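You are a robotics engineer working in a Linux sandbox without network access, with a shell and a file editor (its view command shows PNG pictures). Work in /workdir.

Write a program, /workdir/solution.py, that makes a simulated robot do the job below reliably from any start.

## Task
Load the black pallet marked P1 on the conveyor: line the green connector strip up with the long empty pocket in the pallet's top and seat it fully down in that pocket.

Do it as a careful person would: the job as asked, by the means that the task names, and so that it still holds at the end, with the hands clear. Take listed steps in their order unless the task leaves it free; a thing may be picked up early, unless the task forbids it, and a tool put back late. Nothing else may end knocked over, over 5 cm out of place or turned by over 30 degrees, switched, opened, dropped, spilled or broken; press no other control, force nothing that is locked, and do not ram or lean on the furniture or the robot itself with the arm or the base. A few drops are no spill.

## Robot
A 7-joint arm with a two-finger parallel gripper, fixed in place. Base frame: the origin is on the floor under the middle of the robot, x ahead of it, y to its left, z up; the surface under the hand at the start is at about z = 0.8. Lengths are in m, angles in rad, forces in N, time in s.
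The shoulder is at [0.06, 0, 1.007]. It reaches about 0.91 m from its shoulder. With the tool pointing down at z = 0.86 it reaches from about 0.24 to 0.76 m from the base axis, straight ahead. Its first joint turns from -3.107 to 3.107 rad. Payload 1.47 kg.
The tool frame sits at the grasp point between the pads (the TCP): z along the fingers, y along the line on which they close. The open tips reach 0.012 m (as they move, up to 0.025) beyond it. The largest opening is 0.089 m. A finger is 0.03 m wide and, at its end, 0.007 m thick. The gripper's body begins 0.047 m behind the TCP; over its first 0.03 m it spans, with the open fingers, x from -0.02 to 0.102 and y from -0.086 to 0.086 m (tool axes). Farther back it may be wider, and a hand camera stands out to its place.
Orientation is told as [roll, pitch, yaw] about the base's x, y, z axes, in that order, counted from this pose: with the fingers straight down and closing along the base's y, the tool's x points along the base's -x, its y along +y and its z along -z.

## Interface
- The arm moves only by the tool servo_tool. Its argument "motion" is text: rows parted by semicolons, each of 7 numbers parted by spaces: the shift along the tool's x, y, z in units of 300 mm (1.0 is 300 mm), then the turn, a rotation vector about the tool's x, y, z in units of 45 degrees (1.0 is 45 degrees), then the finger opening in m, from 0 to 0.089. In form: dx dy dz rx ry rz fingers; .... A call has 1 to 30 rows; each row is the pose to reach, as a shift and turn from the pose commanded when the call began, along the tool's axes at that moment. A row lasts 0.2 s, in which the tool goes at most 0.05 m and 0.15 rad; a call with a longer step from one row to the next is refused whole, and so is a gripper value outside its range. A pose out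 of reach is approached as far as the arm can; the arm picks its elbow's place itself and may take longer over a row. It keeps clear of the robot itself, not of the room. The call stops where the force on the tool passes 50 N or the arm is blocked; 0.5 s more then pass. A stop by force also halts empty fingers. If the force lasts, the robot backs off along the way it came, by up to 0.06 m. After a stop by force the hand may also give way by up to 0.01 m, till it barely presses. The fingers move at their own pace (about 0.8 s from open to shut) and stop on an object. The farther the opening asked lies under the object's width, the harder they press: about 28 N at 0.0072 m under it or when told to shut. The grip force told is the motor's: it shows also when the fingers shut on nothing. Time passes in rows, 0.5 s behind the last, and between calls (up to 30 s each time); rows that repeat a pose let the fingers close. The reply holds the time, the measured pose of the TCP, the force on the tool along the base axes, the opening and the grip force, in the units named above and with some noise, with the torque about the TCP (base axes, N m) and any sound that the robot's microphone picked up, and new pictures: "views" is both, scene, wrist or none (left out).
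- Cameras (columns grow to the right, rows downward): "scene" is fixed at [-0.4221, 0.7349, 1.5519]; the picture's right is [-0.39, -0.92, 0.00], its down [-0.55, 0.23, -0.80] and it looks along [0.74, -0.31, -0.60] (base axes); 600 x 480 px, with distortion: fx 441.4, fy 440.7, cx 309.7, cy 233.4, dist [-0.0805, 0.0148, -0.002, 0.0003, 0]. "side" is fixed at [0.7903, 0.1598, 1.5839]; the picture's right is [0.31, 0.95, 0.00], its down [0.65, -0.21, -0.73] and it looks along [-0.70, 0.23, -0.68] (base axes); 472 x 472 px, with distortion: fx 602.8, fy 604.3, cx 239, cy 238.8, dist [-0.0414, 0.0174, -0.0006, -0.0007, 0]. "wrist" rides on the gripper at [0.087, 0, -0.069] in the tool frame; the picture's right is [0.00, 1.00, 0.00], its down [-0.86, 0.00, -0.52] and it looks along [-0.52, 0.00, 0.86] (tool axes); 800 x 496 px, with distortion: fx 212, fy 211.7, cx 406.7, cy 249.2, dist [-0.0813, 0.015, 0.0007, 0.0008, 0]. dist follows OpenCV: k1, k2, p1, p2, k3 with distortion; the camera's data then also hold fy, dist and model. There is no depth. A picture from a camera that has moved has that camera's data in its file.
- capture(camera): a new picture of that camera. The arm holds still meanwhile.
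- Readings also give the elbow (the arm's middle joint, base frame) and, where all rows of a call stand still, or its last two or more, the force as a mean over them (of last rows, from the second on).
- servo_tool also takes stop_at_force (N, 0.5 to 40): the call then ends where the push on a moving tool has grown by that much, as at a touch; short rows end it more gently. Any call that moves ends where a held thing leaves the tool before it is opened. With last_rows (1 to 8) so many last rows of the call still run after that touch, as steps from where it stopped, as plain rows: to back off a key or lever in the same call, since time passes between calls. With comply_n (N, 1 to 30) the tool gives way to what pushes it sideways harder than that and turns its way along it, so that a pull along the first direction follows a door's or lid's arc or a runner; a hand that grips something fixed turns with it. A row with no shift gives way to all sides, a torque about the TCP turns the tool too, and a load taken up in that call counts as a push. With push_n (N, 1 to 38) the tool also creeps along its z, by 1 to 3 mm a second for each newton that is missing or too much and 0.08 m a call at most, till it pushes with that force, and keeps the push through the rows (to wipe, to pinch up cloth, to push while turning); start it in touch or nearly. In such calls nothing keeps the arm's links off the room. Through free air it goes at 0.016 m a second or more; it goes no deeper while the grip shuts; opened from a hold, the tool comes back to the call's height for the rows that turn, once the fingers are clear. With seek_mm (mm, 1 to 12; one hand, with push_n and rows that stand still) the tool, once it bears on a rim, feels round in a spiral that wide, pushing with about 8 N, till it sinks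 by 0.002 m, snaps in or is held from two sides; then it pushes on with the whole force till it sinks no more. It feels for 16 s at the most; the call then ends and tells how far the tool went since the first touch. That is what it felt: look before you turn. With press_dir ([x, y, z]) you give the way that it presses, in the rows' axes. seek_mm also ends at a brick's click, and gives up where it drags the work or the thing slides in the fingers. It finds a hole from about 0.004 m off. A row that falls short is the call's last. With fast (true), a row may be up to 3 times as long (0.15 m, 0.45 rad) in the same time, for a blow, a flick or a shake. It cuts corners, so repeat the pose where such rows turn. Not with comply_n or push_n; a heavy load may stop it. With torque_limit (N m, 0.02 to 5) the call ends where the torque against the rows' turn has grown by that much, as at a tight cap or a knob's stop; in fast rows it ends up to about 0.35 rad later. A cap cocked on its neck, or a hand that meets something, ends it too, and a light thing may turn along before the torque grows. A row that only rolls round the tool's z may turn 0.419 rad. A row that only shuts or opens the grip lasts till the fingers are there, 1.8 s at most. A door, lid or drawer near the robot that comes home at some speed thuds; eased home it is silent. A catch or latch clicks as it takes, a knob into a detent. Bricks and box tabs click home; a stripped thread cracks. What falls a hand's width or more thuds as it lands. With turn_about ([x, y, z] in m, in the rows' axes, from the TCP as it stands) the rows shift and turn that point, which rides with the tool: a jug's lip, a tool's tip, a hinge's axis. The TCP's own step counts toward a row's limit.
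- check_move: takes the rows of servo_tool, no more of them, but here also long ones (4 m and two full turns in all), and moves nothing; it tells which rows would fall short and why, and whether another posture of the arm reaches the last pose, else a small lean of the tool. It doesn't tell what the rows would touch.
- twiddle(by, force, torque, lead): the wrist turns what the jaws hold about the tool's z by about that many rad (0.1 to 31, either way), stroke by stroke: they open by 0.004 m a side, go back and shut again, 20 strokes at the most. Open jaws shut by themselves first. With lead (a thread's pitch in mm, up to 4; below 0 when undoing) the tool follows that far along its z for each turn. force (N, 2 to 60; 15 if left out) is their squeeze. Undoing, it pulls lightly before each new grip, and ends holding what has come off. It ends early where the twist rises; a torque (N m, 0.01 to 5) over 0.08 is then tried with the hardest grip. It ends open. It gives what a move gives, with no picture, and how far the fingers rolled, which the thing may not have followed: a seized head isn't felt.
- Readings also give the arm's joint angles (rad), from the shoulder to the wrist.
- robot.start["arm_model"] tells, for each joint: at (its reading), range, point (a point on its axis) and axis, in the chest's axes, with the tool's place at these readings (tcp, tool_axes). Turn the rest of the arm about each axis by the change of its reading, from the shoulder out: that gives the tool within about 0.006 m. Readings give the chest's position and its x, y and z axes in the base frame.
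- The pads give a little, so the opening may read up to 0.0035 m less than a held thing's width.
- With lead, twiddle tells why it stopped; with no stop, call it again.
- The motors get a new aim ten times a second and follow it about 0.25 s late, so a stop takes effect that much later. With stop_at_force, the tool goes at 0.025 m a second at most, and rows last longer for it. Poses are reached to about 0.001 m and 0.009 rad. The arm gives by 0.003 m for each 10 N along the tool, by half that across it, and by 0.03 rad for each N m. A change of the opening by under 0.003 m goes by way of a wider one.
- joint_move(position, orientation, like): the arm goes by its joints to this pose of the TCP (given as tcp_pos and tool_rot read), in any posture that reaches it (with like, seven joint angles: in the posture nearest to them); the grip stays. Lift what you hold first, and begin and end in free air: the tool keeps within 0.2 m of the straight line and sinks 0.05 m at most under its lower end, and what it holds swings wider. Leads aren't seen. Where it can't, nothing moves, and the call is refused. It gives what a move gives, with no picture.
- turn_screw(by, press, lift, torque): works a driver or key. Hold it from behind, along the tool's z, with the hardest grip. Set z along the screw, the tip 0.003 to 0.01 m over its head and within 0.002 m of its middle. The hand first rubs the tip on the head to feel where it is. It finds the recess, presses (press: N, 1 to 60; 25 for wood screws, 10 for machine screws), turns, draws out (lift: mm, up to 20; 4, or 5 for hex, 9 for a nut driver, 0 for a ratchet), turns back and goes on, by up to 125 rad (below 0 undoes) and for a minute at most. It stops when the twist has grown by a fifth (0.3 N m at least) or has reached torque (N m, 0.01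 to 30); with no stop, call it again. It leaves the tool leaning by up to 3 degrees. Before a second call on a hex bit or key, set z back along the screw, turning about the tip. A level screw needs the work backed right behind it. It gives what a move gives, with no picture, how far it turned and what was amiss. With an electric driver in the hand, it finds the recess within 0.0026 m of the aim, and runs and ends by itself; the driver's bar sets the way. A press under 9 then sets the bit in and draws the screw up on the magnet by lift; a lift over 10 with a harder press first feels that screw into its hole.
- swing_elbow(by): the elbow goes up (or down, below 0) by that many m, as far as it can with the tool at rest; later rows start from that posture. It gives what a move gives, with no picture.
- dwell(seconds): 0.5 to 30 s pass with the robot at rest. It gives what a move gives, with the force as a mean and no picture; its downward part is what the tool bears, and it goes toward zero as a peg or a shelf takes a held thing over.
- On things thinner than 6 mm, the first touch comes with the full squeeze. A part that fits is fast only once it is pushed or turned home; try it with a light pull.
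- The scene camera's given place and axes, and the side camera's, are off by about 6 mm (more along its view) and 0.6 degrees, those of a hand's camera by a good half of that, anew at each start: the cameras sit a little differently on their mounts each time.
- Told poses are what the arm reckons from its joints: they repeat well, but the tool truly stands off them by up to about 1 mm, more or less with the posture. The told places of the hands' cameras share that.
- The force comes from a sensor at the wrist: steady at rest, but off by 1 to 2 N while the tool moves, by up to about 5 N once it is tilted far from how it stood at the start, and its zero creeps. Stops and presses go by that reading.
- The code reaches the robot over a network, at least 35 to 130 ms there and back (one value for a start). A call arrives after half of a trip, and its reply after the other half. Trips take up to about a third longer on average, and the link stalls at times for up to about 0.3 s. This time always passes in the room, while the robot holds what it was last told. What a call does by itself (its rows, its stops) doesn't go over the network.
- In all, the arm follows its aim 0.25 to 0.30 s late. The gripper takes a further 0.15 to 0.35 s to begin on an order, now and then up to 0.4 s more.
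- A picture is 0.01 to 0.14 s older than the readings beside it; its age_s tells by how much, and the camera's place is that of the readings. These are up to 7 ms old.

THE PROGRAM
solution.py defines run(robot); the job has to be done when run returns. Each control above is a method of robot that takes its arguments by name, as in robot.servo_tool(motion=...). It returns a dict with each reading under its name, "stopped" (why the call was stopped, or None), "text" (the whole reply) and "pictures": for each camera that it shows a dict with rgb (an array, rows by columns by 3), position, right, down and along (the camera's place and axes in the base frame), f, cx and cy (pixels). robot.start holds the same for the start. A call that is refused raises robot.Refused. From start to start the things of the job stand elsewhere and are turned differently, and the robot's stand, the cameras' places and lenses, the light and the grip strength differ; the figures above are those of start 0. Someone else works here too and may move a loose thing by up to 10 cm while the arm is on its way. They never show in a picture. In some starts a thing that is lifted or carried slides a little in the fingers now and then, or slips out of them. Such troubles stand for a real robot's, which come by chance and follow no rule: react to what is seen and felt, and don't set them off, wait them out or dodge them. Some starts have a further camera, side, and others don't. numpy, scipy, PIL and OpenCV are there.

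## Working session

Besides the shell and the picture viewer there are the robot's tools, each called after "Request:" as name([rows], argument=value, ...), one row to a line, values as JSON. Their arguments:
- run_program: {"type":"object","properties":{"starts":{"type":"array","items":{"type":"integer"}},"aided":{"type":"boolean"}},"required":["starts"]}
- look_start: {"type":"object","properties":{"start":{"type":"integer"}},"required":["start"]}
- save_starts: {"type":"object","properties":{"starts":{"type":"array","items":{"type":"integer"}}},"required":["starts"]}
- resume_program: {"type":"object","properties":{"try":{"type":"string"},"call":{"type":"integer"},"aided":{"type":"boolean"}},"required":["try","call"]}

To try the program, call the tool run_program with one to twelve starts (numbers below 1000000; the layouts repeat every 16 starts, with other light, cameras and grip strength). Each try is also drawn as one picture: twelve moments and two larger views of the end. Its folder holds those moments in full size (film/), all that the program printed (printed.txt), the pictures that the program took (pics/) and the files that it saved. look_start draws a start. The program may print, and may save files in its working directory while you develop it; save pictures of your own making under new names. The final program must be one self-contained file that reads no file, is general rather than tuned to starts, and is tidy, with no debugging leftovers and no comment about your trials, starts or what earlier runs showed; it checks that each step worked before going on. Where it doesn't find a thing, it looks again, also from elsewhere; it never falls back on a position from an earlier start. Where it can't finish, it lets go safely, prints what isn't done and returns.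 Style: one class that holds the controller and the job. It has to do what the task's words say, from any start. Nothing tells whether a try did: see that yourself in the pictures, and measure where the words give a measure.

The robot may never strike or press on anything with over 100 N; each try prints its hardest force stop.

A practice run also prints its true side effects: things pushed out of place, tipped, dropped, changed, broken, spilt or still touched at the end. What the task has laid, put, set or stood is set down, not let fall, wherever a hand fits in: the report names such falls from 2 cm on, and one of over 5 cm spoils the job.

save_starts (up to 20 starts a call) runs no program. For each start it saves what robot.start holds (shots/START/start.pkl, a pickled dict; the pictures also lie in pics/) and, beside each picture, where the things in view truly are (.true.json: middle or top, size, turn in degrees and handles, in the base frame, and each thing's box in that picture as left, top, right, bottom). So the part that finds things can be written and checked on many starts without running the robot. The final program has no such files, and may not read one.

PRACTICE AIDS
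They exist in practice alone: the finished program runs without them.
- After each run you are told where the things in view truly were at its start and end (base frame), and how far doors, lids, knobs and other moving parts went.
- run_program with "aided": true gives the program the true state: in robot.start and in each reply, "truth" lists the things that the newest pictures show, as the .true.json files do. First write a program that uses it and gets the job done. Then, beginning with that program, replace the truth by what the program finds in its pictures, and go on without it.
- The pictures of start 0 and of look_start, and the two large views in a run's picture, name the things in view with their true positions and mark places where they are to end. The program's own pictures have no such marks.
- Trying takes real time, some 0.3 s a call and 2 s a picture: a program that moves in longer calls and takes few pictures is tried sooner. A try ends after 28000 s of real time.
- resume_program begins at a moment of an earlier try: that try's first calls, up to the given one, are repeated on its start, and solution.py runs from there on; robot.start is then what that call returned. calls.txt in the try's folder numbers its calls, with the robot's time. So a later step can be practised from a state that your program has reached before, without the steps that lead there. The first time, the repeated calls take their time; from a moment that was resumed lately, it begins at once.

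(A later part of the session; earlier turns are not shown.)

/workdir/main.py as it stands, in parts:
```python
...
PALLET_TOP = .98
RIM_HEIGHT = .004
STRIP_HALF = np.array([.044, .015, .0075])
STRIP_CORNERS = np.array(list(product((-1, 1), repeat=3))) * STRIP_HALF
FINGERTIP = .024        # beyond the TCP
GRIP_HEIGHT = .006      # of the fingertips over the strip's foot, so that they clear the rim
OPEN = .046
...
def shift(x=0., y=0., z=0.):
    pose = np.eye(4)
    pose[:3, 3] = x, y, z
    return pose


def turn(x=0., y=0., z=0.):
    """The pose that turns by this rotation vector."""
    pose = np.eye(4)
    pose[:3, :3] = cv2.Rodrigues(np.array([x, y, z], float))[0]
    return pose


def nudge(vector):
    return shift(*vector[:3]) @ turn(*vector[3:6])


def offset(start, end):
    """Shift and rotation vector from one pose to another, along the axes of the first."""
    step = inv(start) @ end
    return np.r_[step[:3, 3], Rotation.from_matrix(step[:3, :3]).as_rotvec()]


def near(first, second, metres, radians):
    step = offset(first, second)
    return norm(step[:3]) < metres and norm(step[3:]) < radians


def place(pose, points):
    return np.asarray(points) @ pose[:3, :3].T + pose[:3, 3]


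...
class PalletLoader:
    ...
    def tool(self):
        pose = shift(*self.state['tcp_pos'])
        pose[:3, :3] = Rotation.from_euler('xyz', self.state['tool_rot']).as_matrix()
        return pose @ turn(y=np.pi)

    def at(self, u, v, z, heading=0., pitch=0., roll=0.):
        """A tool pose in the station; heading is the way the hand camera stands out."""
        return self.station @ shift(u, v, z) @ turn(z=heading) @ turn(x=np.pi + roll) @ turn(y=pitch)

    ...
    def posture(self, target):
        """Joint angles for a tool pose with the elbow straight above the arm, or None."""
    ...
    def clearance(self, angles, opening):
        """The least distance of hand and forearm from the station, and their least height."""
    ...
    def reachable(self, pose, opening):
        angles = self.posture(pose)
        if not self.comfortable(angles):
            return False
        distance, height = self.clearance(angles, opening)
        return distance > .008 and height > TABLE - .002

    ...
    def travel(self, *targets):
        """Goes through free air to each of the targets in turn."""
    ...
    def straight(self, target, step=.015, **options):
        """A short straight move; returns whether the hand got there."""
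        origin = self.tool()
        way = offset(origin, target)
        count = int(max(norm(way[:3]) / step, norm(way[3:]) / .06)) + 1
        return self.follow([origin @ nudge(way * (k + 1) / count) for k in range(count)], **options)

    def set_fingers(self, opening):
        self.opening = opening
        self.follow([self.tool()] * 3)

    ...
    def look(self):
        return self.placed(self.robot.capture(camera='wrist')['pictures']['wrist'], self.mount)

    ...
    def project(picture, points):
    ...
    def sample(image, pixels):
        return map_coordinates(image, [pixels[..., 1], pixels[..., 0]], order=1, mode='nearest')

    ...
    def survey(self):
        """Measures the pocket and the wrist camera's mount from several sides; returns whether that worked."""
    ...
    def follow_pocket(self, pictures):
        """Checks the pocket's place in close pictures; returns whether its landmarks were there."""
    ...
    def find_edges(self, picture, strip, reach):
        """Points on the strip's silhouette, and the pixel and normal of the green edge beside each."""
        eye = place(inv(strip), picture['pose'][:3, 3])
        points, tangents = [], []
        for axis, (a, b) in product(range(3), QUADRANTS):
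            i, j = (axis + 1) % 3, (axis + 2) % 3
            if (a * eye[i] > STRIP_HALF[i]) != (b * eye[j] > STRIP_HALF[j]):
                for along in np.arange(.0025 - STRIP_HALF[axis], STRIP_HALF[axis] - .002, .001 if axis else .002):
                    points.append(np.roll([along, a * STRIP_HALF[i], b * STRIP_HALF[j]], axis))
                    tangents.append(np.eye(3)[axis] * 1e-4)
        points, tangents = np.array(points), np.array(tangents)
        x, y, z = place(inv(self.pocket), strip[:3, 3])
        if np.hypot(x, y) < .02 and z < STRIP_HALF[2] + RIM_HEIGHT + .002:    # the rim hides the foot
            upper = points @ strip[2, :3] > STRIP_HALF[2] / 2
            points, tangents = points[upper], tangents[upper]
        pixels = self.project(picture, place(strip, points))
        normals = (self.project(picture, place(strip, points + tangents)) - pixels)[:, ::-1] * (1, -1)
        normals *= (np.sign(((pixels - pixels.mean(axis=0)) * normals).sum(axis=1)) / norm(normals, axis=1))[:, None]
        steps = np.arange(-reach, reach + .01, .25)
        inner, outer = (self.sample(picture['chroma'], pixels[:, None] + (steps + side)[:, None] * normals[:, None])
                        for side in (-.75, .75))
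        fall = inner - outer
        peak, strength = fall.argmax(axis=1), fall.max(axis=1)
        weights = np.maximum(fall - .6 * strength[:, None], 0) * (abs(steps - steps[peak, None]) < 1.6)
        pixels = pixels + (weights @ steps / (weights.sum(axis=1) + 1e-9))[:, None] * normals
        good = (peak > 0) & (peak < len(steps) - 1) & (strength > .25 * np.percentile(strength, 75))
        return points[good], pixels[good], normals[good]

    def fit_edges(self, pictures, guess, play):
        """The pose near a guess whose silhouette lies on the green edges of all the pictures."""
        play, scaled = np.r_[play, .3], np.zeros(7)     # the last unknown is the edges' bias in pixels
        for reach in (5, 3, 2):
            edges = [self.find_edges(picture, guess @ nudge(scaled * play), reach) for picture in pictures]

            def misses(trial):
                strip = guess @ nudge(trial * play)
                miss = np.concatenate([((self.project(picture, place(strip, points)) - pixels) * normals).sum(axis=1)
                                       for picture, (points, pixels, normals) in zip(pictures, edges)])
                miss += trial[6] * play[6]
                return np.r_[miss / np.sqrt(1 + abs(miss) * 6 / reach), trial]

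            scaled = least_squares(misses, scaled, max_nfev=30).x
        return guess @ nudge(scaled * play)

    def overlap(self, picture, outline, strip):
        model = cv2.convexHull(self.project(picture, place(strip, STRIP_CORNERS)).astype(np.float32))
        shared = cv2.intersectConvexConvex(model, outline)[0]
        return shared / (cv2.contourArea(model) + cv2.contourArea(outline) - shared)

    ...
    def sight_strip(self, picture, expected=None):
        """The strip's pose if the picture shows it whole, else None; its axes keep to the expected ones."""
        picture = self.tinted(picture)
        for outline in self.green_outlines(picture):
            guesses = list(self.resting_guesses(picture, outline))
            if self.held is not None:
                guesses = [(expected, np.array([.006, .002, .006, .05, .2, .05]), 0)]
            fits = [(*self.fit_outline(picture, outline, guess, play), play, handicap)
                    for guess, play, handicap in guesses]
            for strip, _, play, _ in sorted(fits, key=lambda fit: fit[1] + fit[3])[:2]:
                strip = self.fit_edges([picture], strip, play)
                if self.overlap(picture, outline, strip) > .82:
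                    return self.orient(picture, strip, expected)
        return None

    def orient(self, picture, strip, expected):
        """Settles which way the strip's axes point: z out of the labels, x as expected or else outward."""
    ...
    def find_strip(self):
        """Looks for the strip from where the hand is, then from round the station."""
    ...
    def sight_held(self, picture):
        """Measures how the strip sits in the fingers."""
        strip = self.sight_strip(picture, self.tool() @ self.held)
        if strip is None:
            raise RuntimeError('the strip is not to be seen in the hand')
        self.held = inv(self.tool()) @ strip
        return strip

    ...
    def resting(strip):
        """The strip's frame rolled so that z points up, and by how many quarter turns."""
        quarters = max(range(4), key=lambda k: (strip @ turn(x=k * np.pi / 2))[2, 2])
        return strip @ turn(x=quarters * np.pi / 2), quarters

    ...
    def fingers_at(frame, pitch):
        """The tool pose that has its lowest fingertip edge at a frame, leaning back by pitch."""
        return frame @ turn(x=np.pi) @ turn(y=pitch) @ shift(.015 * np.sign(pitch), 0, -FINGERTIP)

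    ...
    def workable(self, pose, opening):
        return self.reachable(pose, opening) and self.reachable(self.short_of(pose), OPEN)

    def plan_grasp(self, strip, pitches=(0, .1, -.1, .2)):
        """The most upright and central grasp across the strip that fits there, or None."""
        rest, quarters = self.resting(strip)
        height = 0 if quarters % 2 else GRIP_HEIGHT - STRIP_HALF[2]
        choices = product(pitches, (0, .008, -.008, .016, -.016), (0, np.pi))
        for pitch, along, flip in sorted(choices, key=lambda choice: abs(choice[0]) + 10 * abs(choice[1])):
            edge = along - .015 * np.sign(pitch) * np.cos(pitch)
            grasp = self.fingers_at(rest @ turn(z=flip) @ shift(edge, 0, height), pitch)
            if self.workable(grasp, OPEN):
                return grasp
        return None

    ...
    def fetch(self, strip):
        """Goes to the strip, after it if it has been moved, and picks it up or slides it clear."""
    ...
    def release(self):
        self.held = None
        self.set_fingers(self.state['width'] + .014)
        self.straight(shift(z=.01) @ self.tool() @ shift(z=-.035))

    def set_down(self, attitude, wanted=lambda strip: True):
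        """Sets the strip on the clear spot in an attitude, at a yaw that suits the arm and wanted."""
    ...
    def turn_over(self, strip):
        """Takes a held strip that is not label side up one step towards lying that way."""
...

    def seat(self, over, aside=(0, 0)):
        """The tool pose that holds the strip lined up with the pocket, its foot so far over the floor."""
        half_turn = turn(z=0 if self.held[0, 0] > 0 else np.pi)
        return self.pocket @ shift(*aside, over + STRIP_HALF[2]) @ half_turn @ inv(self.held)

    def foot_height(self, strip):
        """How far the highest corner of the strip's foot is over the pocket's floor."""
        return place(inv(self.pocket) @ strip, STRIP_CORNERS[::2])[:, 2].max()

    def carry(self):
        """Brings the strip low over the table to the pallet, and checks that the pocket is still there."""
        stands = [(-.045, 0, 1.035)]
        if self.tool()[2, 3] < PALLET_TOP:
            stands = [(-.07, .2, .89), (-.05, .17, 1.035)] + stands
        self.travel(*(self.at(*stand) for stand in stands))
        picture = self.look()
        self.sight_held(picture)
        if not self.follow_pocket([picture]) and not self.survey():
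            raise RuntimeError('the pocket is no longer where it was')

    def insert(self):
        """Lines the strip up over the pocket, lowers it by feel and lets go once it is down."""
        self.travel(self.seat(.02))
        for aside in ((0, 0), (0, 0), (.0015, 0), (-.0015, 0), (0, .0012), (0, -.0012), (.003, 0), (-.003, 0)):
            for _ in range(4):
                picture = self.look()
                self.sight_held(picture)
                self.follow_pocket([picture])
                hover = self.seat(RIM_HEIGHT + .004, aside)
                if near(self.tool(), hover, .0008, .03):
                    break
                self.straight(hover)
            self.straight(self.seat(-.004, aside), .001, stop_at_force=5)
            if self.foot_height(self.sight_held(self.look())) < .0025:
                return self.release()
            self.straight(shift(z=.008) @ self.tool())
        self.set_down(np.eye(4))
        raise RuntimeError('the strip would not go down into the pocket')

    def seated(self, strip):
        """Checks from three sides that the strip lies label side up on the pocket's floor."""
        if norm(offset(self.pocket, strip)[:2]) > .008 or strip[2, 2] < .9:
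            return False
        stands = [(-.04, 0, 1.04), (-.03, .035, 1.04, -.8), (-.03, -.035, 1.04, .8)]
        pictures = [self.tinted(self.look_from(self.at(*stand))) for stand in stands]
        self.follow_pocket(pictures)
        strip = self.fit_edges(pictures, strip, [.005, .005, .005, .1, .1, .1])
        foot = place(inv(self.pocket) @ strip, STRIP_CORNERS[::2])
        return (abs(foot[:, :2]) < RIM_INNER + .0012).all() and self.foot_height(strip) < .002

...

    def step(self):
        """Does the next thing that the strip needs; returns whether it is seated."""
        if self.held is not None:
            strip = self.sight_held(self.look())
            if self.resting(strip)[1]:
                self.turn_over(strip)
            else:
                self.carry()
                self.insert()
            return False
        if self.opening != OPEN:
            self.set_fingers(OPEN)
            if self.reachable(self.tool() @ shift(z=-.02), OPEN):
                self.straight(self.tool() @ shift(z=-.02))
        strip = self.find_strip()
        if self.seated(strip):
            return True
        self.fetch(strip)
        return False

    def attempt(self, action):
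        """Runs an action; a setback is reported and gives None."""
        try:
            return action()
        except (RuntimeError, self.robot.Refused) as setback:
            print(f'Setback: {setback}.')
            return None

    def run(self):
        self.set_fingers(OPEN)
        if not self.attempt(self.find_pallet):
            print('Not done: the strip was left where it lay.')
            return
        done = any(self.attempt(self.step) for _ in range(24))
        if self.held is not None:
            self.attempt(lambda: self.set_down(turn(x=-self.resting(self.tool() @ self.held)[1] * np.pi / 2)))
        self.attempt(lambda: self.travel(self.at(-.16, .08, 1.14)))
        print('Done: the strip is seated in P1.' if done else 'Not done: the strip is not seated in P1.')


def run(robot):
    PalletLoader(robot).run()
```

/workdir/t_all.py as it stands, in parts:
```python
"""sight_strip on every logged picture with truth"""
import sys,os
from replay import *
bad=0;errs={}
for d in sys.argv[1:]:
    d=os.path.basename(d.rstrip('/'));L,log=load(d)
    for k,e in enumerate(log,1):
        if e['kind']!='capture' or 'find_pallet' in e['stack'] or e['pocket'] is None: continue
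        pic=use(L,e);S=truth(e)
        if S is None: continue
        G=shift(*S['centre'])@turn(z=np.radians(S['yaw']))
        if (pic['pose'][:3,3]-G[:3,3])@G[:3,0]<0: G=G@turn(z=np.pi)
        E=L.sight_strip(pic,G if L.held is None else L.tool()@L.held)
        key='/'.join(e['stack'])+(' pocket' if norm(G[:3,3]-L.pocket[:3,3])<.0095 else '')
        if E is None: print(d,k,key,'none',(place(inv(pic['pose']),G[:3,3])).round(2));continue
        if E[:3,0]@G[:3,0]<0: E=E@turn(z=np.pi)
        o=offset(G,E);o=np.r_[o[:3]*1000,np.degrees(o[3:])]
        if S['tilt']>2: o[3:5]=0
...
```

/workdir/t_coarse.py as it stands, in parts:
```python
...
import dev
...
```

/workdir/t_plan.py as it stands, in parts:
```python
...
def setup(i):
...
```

View /workdir/pics/show.png

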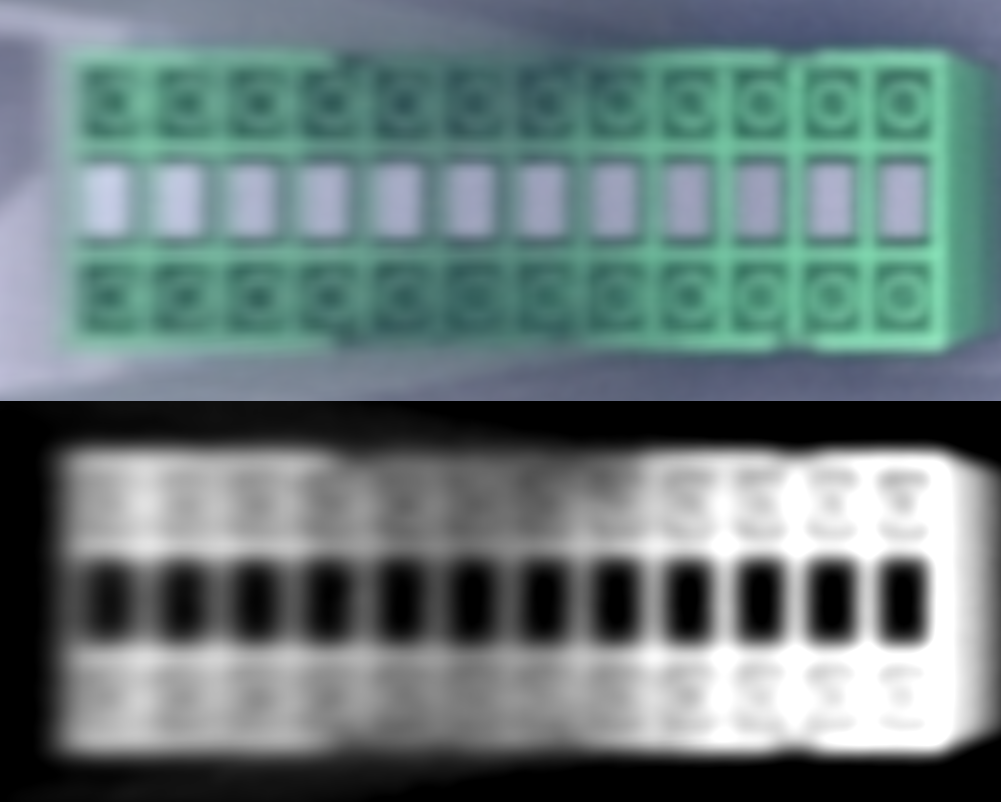

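```bash
cd /workdir && python - <<'EOF'
s=open('main.py').read()
def rep(a,b):
    global s
    assert s.count(a)==1,(s.count(a),a)
    s=s.replace(a,b)
rep('''FINGERTIP = .024 ''','''TAG_PITCH = .00723      # of the twelve white tags along the strip's face
FINGERTIP = .024 ''')
rep('''.001 if axis else .002):''','''.002):''')
rep('''    def fit_edges(self, pictures, guess, play):
        """The pose near a guess whose silhouette lies on the green edges of all the pictures."""
        play, scaled = np.r_[play, .3], np.zeros(7)     # the last unknown is the edges' bias in pixels
        for reach in (5, 3, 2):
            edges = [self.find_edges(picture, guess @ nudge(scaled * play), reach) for picture in pictures]

            def misses(trial):
                strip = guess @ nudge(trial * play)
                miss = np.concatenate([((self.project(picture, place(strip, points)) - pixels) * normals).sum(axis=1)
                                       for picture, (points, pixels, normals) in zip(pictures, edges)])
                miss += trial[6] * play[6]
                return np.r_[miss / np.sqrt(1 + abs(miss) * 6 / reach), trial]
''','''    def find_tags(self, picture, strip):
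        """The middles of the tags that a close picture shows, their pixels and the way of their row."""
        points = np.array(list(product((np.arange(12) - 5.5) * TAG_PITCH, (-.002, 0, .002), STRIP_HALF[2:])))
        phases = np.linspace(-np.pi, np.pi, 16, endpoint=False) + np.pi / 16
        period = np.array([TAG_PITCH, 0, 0])

        def pixels(shares):
            return self.project(picture, place(strip, points[:, None] + np.multiply.outer(shares, period)))

        profiles = self.sample(picture['chroma'], pixels(phases / (2 * np.pi)))
        dips = -profiles @ np.exp(1j * phases) / len(phases)
        ways = np.diff(pixels([-.5, .5]), axis=1)[:, 0]
        good = (norm(ways, axis=1) > 4.5) & (abs(dips) > .5) & (offset(strip, picture['pose'])[2] > .02)
        found = pixels(np.angle(dips)[:, None] / (2 * np.pi))[:, 0]
        return points[good], found[good], (ways / norm(ways, axis=1)[:, None])[good]

    def fit_edges(self, pictures, guess, play):
        """The pose near a guess at which the strip's silhouette and tags lie on those in the pictures."""
        play, scaled = np.r_[play, .3], np.zeros(7)     # the last unknown is the edges' bias in pixels
        for reach in (5, 3, 2):
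            strip = guess @ nudge(scaled * play)
            marks = [(picture, *self.find_edges(picture, strip, reach), 1) for picture in pictures]
            marks += [(picture, *self.find_tags(picture, strip), 0) for picture in pictures]

            def misses(trial):
                pose = guess @ nudge(trial * play)
                miss = np.concatenate([((self.project(picture, place(pose, points)) - pixels) * ways).sum(axis=1)
                                       + biased * trial[6] * play[6] for picture, points, pixels, ways, biased in marks])
                return np.r_[miss / np.sqrt(1 + abs(miss) * 6 / reach), trial]
''')
rep('''                strip = self.fit_edges([picture], strip, play)
                if self.overlap(picture, outline, strip) > .82:
                    return self.orient(picture, strip, expected)
''','''                strip = self.fit_edges([picture], self.orient(picture, strip, expected), play)
                if self.overlap(picture, outline, strip) > .82:
                    return self.orient(picture, strip, expected)
''')
open('main.py','w').write(s)
EOF
time python t_all.py runs/007*
```

```text
007_start32 14 find_strip [-7.6 -0.2  0.5  0.  -0.2  0.9] tilt 0
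007_start33 14 find_strip [-2.5 -1.4  0.4 -0.  -0.2 -1. ] tilt 0
007_start33 85 find_strip pocket [ 0.4  1.2  2.3 -0.2 -1.2  0.2] tilt 0
007_start34 56 find_strip pocket [ 2.5  0.3  3.3 -0.  -0.8 -0.3] tilt 0
007_start47 14 find_strip none [-0.05  0.09  0.45]
007_start47 31  [-0.3 -0.6 -2.7  0.8  0.   0.4] tilt 0
007_start47 33 carry [-0.8  0.1 -2.4  0.5  1.  -0. ] tilt 1
007_start47 34  [-0.8  0.3 -2.4  0.3  1.  -0. ] tilt 1
007_start47 36 carry [-0.9 -0.  -2.6  0.3  1.  -0. ] tilt 1
007_start47 37  [-0.9 -0.1 -2.7  0.2  1.   0. ] tilt 1
007_start47 39 carry [-0.7  0.4 -2.7  0.4  1.5 -0.5] tilt 1
007_start47 40  [-0.8  0.5 -2.6  0.4  1.4 -0.5] tilt 1
007_start47 43  [-1.2  0.6 -2.3  0.3  1.   0. ] tilt 1
007_start47 45 carry [-0.9  1.1 -2.4  0.3  1.  -0. ] tilt 1
007_start47 46  [-0.8  1.1 -2.3  0.4  1.   0. ] tilt 1
007_start47 48 carry [-1.3  0.5 -2.5  0.4  1.  -0. ] tilt 1
007_start47 49  [-1.2  0.5 -2.4  0.2  1.   0. ] tilt 1
007_start47 51 carry [-1.2  0.5 -2.4  0.4  1.   0. ] tilt 1
007_start47 52  [-1.3  0.5 -2.5  0.2  1.   0. ] tilt 1
007_start47 54 carry [-1.2  0.7 -2.7 -0.1  1.1 -0.5] tilt 1
007_start47 55  [-1.1  0.7 -2.6 -0.1  1.1 -0.5] tilt 1
007_start47 57 carry [-1.4  0.6 -2.7  0.4  1.5 -0. ] tilt 1
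007_start47 58  [-1.5  0.6 -2.6  0.4  1.5 -0. ] tilt 1
007_start47 60 carry [-1.   0.4 -3.1  0.3  1.   0. ] tilt 1
007_start47 61  [-1.   0.4 -2.2  0.3  1.   0. ] tilt 1
007_start47 63 carry [-1.   0.4 -3.2  0.3  0.9  0. ] tilt 1
007_start47 64  [-1.1  0.4 -2.3  0.3  1.   0. ] tilt 1
007_start47 66 carry [-1.1  0.7 -2.3  0.4  1.  -0.4] tilt 1
007_start47 67  [-1.1  0.7 -2.3  0.5  0.9 -0.5] tilt 1
007_start47 69 carry [-1.3  0.5 -2.2  0.3  1.   0. ] tilt 1
007_start47 70  [-1.3  0.5 -2.3  0.1  1.   0. ] tilt 1
007_start47 75 carry [-0.7  0.6 -2.6  0.5  1.4  0. ] tilt 1
007_start47 76  [-0.8  0.6 -2.7  0.3  1.4 -0. ] tilt 1
007_start47 78 carry [-0.5  0.3 -2.7  0.2  1.  -0.5] tilt 1
007_start47 79  [-0.4  0.3 -2.7  0.2  1.  -0.5] tilt 1
007_start47 81 carry [-1.6  0.5 -2.4  0.3  1.  -0. ] tilt 1
007_start47 82  [-1.4  0.4 -2.4  0.2  0.9  0. ] tilt 1
007_start47 84 carry [-1.2  0.9 -2.9  0.3  0.9 -0. ] tilt 1
007_start47 85  [-1.3  0.9 -2.8  0.3  1.  -0. ] tilt 1
007_start47 87 carry [-1.6  0.4 -2.8  0.   1.5 -0. ] tilt 1
007_start47 88  [-1.7  0.4 -2.8 -0.1  1.6 -0. ] tilt 1
007_start47 90 carry [-1.3  0.3 -2.4  0.2  1.   0. ] tilt 1
007_start47 91  [-1.3  0.3 -2.4  0.6  0.9 -0. ] tilt 1
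007_start47 93 carry [-1.4  0.3 -2.5  0.4  1.  -0. ] tilt 1
007_start47 94  [-1.4  0.3 -2.5  0.5  1.   0. ] tilt 1
007_start47 96 carry [-1.2  1.  -2.7  0.5  0.9 -0.5] tilt 1
find_strip                       n   8 mean [-0.9 -0.1  0.4 -0.  -0.1 -0.1] sd [2.7 0.7 0.1 0.  0.1 0.6]
fetch                            n   9 mean [ 0.3  0.2  0.2  0.  -0.1 -0.1] sd [0.8 0.7 0.1 0.  0.1 0.5]
fetch/pick                       n   6 mean [-0.1  0.1 -0.4  0.  -0.7  0.1] sd [0.7 0.5 0.5 0.  0.5 0.5]
                                 n  27 mean [-1.   0.4 -2.3  0.2  0.9 -0.1] sd [0.5 0.5 0.5 0.4 0.4 0.3]
carry                            n  26 mean [-1.   0.6 -2.2  0.2  1.  -0.1] sd [0.5 0.3 0.9 0.3 0.3 0.2]
insert                           n  16 mean [-0.3  0.8 -0.8 -0.1  0.5  0.1] sd [0.5 0.5 0.6 0.4 0.2 0.5]
insert pocket                    n   6 mean [ 0.4  1.   0.3  0.1 -0.1  0. ] sd [0.8 0.4 0.6 0.5 0.2 0.4]
find_strip pocket                n   4 mean [ 1.2  0.9  2.2  0.1 -1.  -0.1] sd [0.8 0.4 0.7 0.3 0.2 0.4]
seated pocket                    n  12 mean [ 0.   0.9  0.3 -0.4 -0.  -0. ] sd [0.8 0.4 0.8 1.1 0.5 0.4]
fetch pocket                     n   1 mean [-0.1  0.7  1.7 -0.8 -0.9  0.1] sd [0. 0. 0. 0. 0. 0.]
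fetch/pick pocket                n   1 mean [-0.1  1.   0.7 -0.  -0.5  0.3] sd [0. 0. 0. 0. 0. 0.]
real	0m13.015s
user	0m12.780s
sys	0m0.525s
```

```bash
cd /workdir && python - <<'EOF'
s=open('main.py').read()
def rep(a,b):
    global s
    assert s.count(a)==1,(s.count(a),a)
    s=s.replace(a,b)
rep('''        """The most upright and central grasp across the strip that fits there, or None."""''',
'''        """The most upright and central grasp across the strip that fits there and at the pocket, or None."""''')
rep('''            if self.workable(grasp, OPEN):
                return grasp
''','''            if self.workable(grasp, OPEN) and (quarters or self.seatable(inv(grasp) @ strip)):
                return grasp
''')
rep('''    def seat(self, over, aside=(0, 0)):
        """The tool pose that holds the strip lined up with the pocket, its foot so far over the floor."""
        half_turn = turn(z=0 if self.held[0, 0] > 0 else np.pi)
        return self.pocket @ shift(*aside, over + STRIP_HALF[2]) @ half_turn @ inv(self.held)
''','''    def seat(self, held, over, aside=(0, 0)):
        """The tool pose that lines a held strip up with the pocket, its foot so far over the floor."""
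        half_turn = turn(z=0 if held[0, 0] > 0 else np.pi)
        return self.pocket @ shift(*aside, over + STRIP_HALF[2]) @ half_turn @ inv(held)

    def seatable(self, held):
        return self.reachable(self.seat(held, .016), OPEN)
''')
a=s.index('    def carry(self):');b=s.index('    def seated(self, strip):')
s=s[:a]+'''    def carry(self):
        """Brings the strip low over the table to the pallet, and checks that the pocket is still there."""
        stands = [(-.045, 0, 1.035)]
        if self.tool()[2, 3] < PALLET_TOP:
            stands = [(-.07, .2, .89), (-.05, .17, 1.035)] + stands
        self.travel(*(self.at(*stand) for stand in stands))
        picture = self.look()
        self.sight_held(picture)
        if not self.follow_pocket([picture]) and not self.survey():
            raise RuntimeError('the pocket is no longer where it was')

    def line_up(self, aside):
        """Brings the strip just over the pocket, measuring anew after each move."""
        for _ in range(6):
            if not self.seatable(self.held):
                raise RuntimeError('the strip sits awkwardly in the fingers')
            hover = self.seat(self.held, RIM_HEIGHT + .005, aside)
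            if near(self.tool(), hover, .0008, .025):
                return
            if not near(self.tool(), hover, .015, .08):
                self.straight(shift(z=.008) @ hover)
            self.straight(hover)
            picture = self.look()
            self.sight_held(picture)
            self.follow_pocket([picture])

    def insert(self):
        """Lowers the lined-up strip by feel, and lets go once it has passed the rim and met the floor."""
        for aside in ((0, 0), (.0015, 0), (-.0015, 0), (0, .0012), (0, -.0012), (.003, 0), (-.003, 0)):
            self.line_up(aside)
            expected = self.held
            self.straight(self.seat(expected, -.006, aside), .001, stop_at_force=5)
            touched = bool(self.state['stopped'])
            seen = self.sight_held(self.look())
            if touched and self.foot_height(seen) < .0025:
                return self.release()
            self.straight(shift(z=.01) @ self.tool())
            self.sight_held(self.look())
        raise RuntimeError('the strip would not go down into the pocket')

'''+s[b:]
a=s.index('    def step(self):');b=s.index('def run(robot):')
s=s[:a]+'''    def step(self):
        """Does the next thing that the strip needs; returns whether it is seated."""
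        if self.opening != OPEN:
            self.set_fingers(OPEN)
            if self.reachable(self.tool() @ shift(z=-.02), OPEN):
                self.straight(self.tool() @ shift(z=-.02))
        strip = self.find_strip()
        if self.seated(strip):
            return True
        self.fetch(strip)
        if self.held is None:
            return False
        strip = self.sight_held(self.look())
        if self.resting(strip)[1]:
            self.turn_over(strip)
        else:
            self.carry()
            self.insert()
        return False

    def free_hand(self):
        """Sets the strip down flat on the table, the side up that is up now."""
        self.straight(shift(z=.01) @ self.tool())
        self.set_down(turn(x=-self.resting(self.tool() @ self.held)[1] * np.pi / 2))

    def attempt(self, action):
        """Runs an action; a setback is reported and gives None."""
        try:
            return action()
        except (RuntimeError, self.robot.Refused) as setback:
            print(f'Setback: {setback}.')
            return None

    def run(self):
        self.set_fingers(OPEN)
        if not self.attempt(self.find_pallet):
            print('Not done: the strip was left where it lay.')
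            return
        done = any(self.attempt(self.step if self.held is None else self.free_hand) for _ in range(24))
        if self.held is not None:
            self.attempt(self.free_hand)
        self.attempt(lambda: self.travel(self.at(-.16, .08, 1.14)))
        print('Done: the strip is seated in P1.' if done else 'Not done: the strip is not seated in P1.')


'''+s[b:]
open('main.py','w').write(s)
EOF
cat t_plan.py; python t_plan.py $(seq 0 15) 2>&1 | cut -c1-220
```

```text
from t_coarse import *
np.set_printoptions(suppress=True,linewidth=200)
def setup(i):
    s,th=dev.load(i);L=loader(s);L.pocket=shift(*th['P1 pocket']['top'])@turn(z=np.radians(th['P1 pocket']['yaw']));L.station=shift(z=-.98)@L.pocket;L.opening=OPEN
    return L,th
def brief(L,P):
    Q=inv(L.station)@P;h=np.arctan2(Q[1,0]+Q[0,1],Q[0,0]-Q[1,1]);return 'h %.0f lean %.0f q %s cl %.3f'%(np.degrees(h),np.degrees(np.arccos(min(1,-Q[2,2]))),L.posture(P).round(1),L.clearance(L.posture(P),OPEN)[0])
if __name__=='__main__':
  for i in range(16):
    L,th=setup(i);S=th['connector strip'];G=shift(*S['centre'])@turn(z=np.radians(S['yaw']))
    if G[:3,0]@G[:3,3]<0: G=G@turn(z=np.pi)
    t=time.time();a,P=L.plan(G);print(i,a.__name__,brief(L,P),(offset(G,P)[0]*1000).round(),'%.1fs'%(time.time()-t),'start',(L.posture(L.tool())-L.state['joint angles']).round(1))
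0 pick h 72 lean 0 q [ 1.6  0.8  0.   1.3 -0.   1.1 -0.5] cl 0.113 0.0 0.0s start [ 0. -0. -0.  0. -0. -0.  0.]
1 slide h 35 lean 17 q [ 1.4  1.   0.   1.  -0.   0.9  0.1] cl 0.010 -0.0 0.4s start [-0.4  0.   0.3  0.   0.1 -0.  -0.1]
2 slide h 50 lean 34 q [-0.   0.3  0.   2.1  1.   0.5 -1.8] cl 0.017 -1.0 0.2s start [-1.9  0.6  0.7  0.1  0.8 -0.4  5.4]
3 pick h -58 lean 0 q [ 1.4  0.6  0.   1.5 -0.   1.   1.6] cl 0.074 0.0 0.0s start [ 0.  0. -0.  0. -0.  0.  0.]
4 pick h 41 lean 0 q [1.6 0.5 0.  1.7 0.  0.9 0.1] cl 0.136 0.0 0.0s start [ 0.  0. -0.  0. -0. -0.  0.]
5 pick h 48 lean 0 q [0.9 0.2 0.  2.2 0.  0.7 0.1] cl 0.144 0.0 0.0s start [-0. -0.  0.  0.  0.  0. -0.]
6 pick h 91 lean 0 q [ 1.4  0.8  0.   1.3  0.   1.  -1. ] cl 0.047 0.0 0.0s start [-0.4  0.   0.3  0.   0.1 -0.  -0.1]
7 pick h -50 lean 0 q [ 1.4  0.3  0.   2.1 -0.   0.8  1.5] cl 0.171 -0.0 0.0s start [ 0. -0. -0.  0. -0. -0.  0.]
8 pick h 97 lean 0 q [ 1.5  0.5  0.   1.7  0.   0.9 -1. ] cl 0.097 0.0 0.0s start [ 0.1 -0.  -0.   0.  -0.  -0.   0. ]
9 pick h 66 lean 0 q [ 1.3  0.   0.   2.4 -0.   0.7 -0.6] cl 0.118 0.0 0.0s start [ 0.  0. -0.  0. -0. -0.  0.]
10 slide h 93 lean 34 q [ 1.6  1.1  0.   0.8  0.6  0.9 -1.2] cl 0.107 -1.0 0.5s start [-0.5  0.   0.3  0.   0.1 -0.  -0.2]
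11 slide h 101 lean 17 q [ 1.6  1.1  0.   0.8  0.3  1.1 -1.1] cl 0.052 6.0 0.3s start [ 0.1 -0.  -0.1  0.  -0.  -0.   0. ]
12 pick h -24 lean 0 q [ 1.6  0.6  0.   1.7 -0.   0.9  1.2] cl 0.094 0.0 0.0s start [-0. -0.  0. -0.  0.  0. -0.]
13 pick h 156 lean 0 q [ 0.7  0.8  0.   1.2 -0.   1.1 -2. ] cl 0.010 -8.0 0.0s start [ 0. -0. -0.  0. -0. -0.  0.]
14 pick h 83 lean 0 q [ 1.1  0.6  0.   1.7 -0.   0.9 -1.1] cl 0.057 -0.0 0.0s start [ 0. -0. -0.  0. -0.  0.  0.]
15 slide h 83 lean 0 q [ 1.4  0.2  0.   2.2  0.   0.7 -0.9] cl 0.016 18.0 0.2s start [ 0. -0.  0.  0.  0. -0. -0.]
```

```bash
cd /workdir && cat > /tmp/m.py <<'EOF'
import sys;sys.path.insert(0,'/workdir')
from t_plan import *
for i in range(16):
    L,th=setup(i);out=[]
    for pitch,along in ((0,0),(0,.008),(0,.016),(0,-.008),(.1,0),(.16,0),(.3,0),(-.05,0),(-.1,0),(-.16,0),(-.3,0)):
        edge=along-.015*np.sign(pitch)*np.cos(pitch)
        g=L.fingers_at(shift(edge,0,GRIP_HEIGHT-STRIP_HALF[2]),pitch);P=L.seat(inv(g),.016);q=L.posture(P)
        out.append('  none   ' if q is None else '%.2f/%3.0f%s'%(q[3],1000*L.clearance(q,OPEN)[0],' ' if L.reachable(P,OPEN) else '*'))
    print('%2d r %.3f'%(i,np.hypot(L.pocket[0,3]-.0,L.pocket[1,3])),' '.join(out))
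print(L.robot.start['arm_model']['range'])
EOF
python /tmp/m.py
```

```text
 0 r 0.588 1.59/ 14  1.55/  9  1.51/  1* 1.63/ 15  1.73/ 11  1.81/ 12  1.99/  9  1.51/  9  1.42/ -0* 1.32/-11* 1.01/-34*
 1 r 0.647 1.18/ 14  1.12/  9  1.06/  1* 1.24/ 15  1.37/ 11  1.47/ 13  1.68/  9  1.06/  8  0.91/ -0* 0.65/-11*   none   
 2 r 0.680 1.07/ 14  1.01/  9  0.94/  1* 1.13/ 15  1.26/ 11  1.36/ 13  1.55/  9  0.95/  8  0.79/ -0*   none      none   
 3 r 0.691 0.81/ 14  0.69/ 10    none    0.91/ 15  1.12/ 11  1.25/ 13  1.50/  9  0.39/  9*   none      none      none   
 4 r 0.588 1.57/ 14  1.53/  9  1.49/  1* 1.61/ 15  1.71/ 11  1.79/ 12  1.97/  9  1.49/  8  1.41/ -0* 1.30/-11* 0.98/-34*
 5 r 0.590 1.65/ 14  1.62/  9  1.58/  1* 1.69/ 15  1.79/ 11  1.86/ 12  2.03/  9  1.58/  9  1.50/ -0* 1.40/-11* 1.13/-34*
 6 r 0.597 1.48/ 14  1.44/  9  1.40/  1* 1.52/ 15  1.63/ 11  1.71/ 12  1.89/  9  1.40/  8  1.31/ -0* 1.19/-11* 0.82/-34*
 7 r 0.694 0.88/ 14  0.78/  9  0.62/  1* 0.97/ 15  1.16/ 11  1.29/ 13  1.53/  9  0.63/  8    none      none      none   
 8 r 0.591 1.54/ 14  1.50/  9  1.46/  1* 1.58/ 15  1.68/ 11  1.76/ 12  1.94/  9  1.46/  9  1.37/ -0* 1.26/-10* 0.92/-34*
 9 r 0.595 1.58/ 14  1.54/  9  1.49/  1* 1.61/ 15  1.72/ 11  1.80/ 12  1.97/  9  1.49/  9  1.41/ -0* 1.30/-10* 0.99/-34*
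10 r 0.639 1.31/ 14  1.25/  9  1.20/  1* 1.35/ 15  1.48/ 11  1.58/ 13  1.78/  9  1.20/  8  1.08/ -1* 0.90/-11*   none   
11 r 0.597 1.48/ 14  1.44/  9  1.40/  1* 1.52/ 15  1.63/ 11  1.71/ 12  1.89/  9  1.40/  8  1.31/ -0* 1.19/-11* 0.82/-34*
12 r 0.597 1.48/ 14  1.44/  9  1.40/  1* 1.52/ 15  1.63/ 11  1.71/ 12  1.89/  9  1.40/  8  1.31/ -0* 1.19/-11* 0.82/-34*
13 r 0.549 1.83/ 14  1.79/  9  1.76/  1* 1.86/ 15  1.94/ 11  2.01/ 12  2.17/  9  1.76/  8  1.69/ -0* 1.61/-10* 1.40/-34*
14 r 0.639 1.31/ 14  1.26/  9  1.20/  1* 1.36/ 15  1.48/ 11  1.58/ 13  1.78/  9  1.20/  8  1.09/ -0* 0.91/-11*   none   
15 r 0.691 0.81/ 14  0.69/ 10    none    0.91/ 15  1.12/ 11  1.25/ 13  1.50/  9  0.39/  9*   none      none      none   
[[-3.05433, 3.05433], [-2.02458, 2.05949], [-3.05433, 3.05433], [-0.05236, 3.15905], [-3.05433, 3.05433], [-1.65806, 3.10669], [-3.05433, 3.05433]]
```

```bash
cd /workdir && cat main.py tracer.py > solution.py
```

```text
(no output)
```

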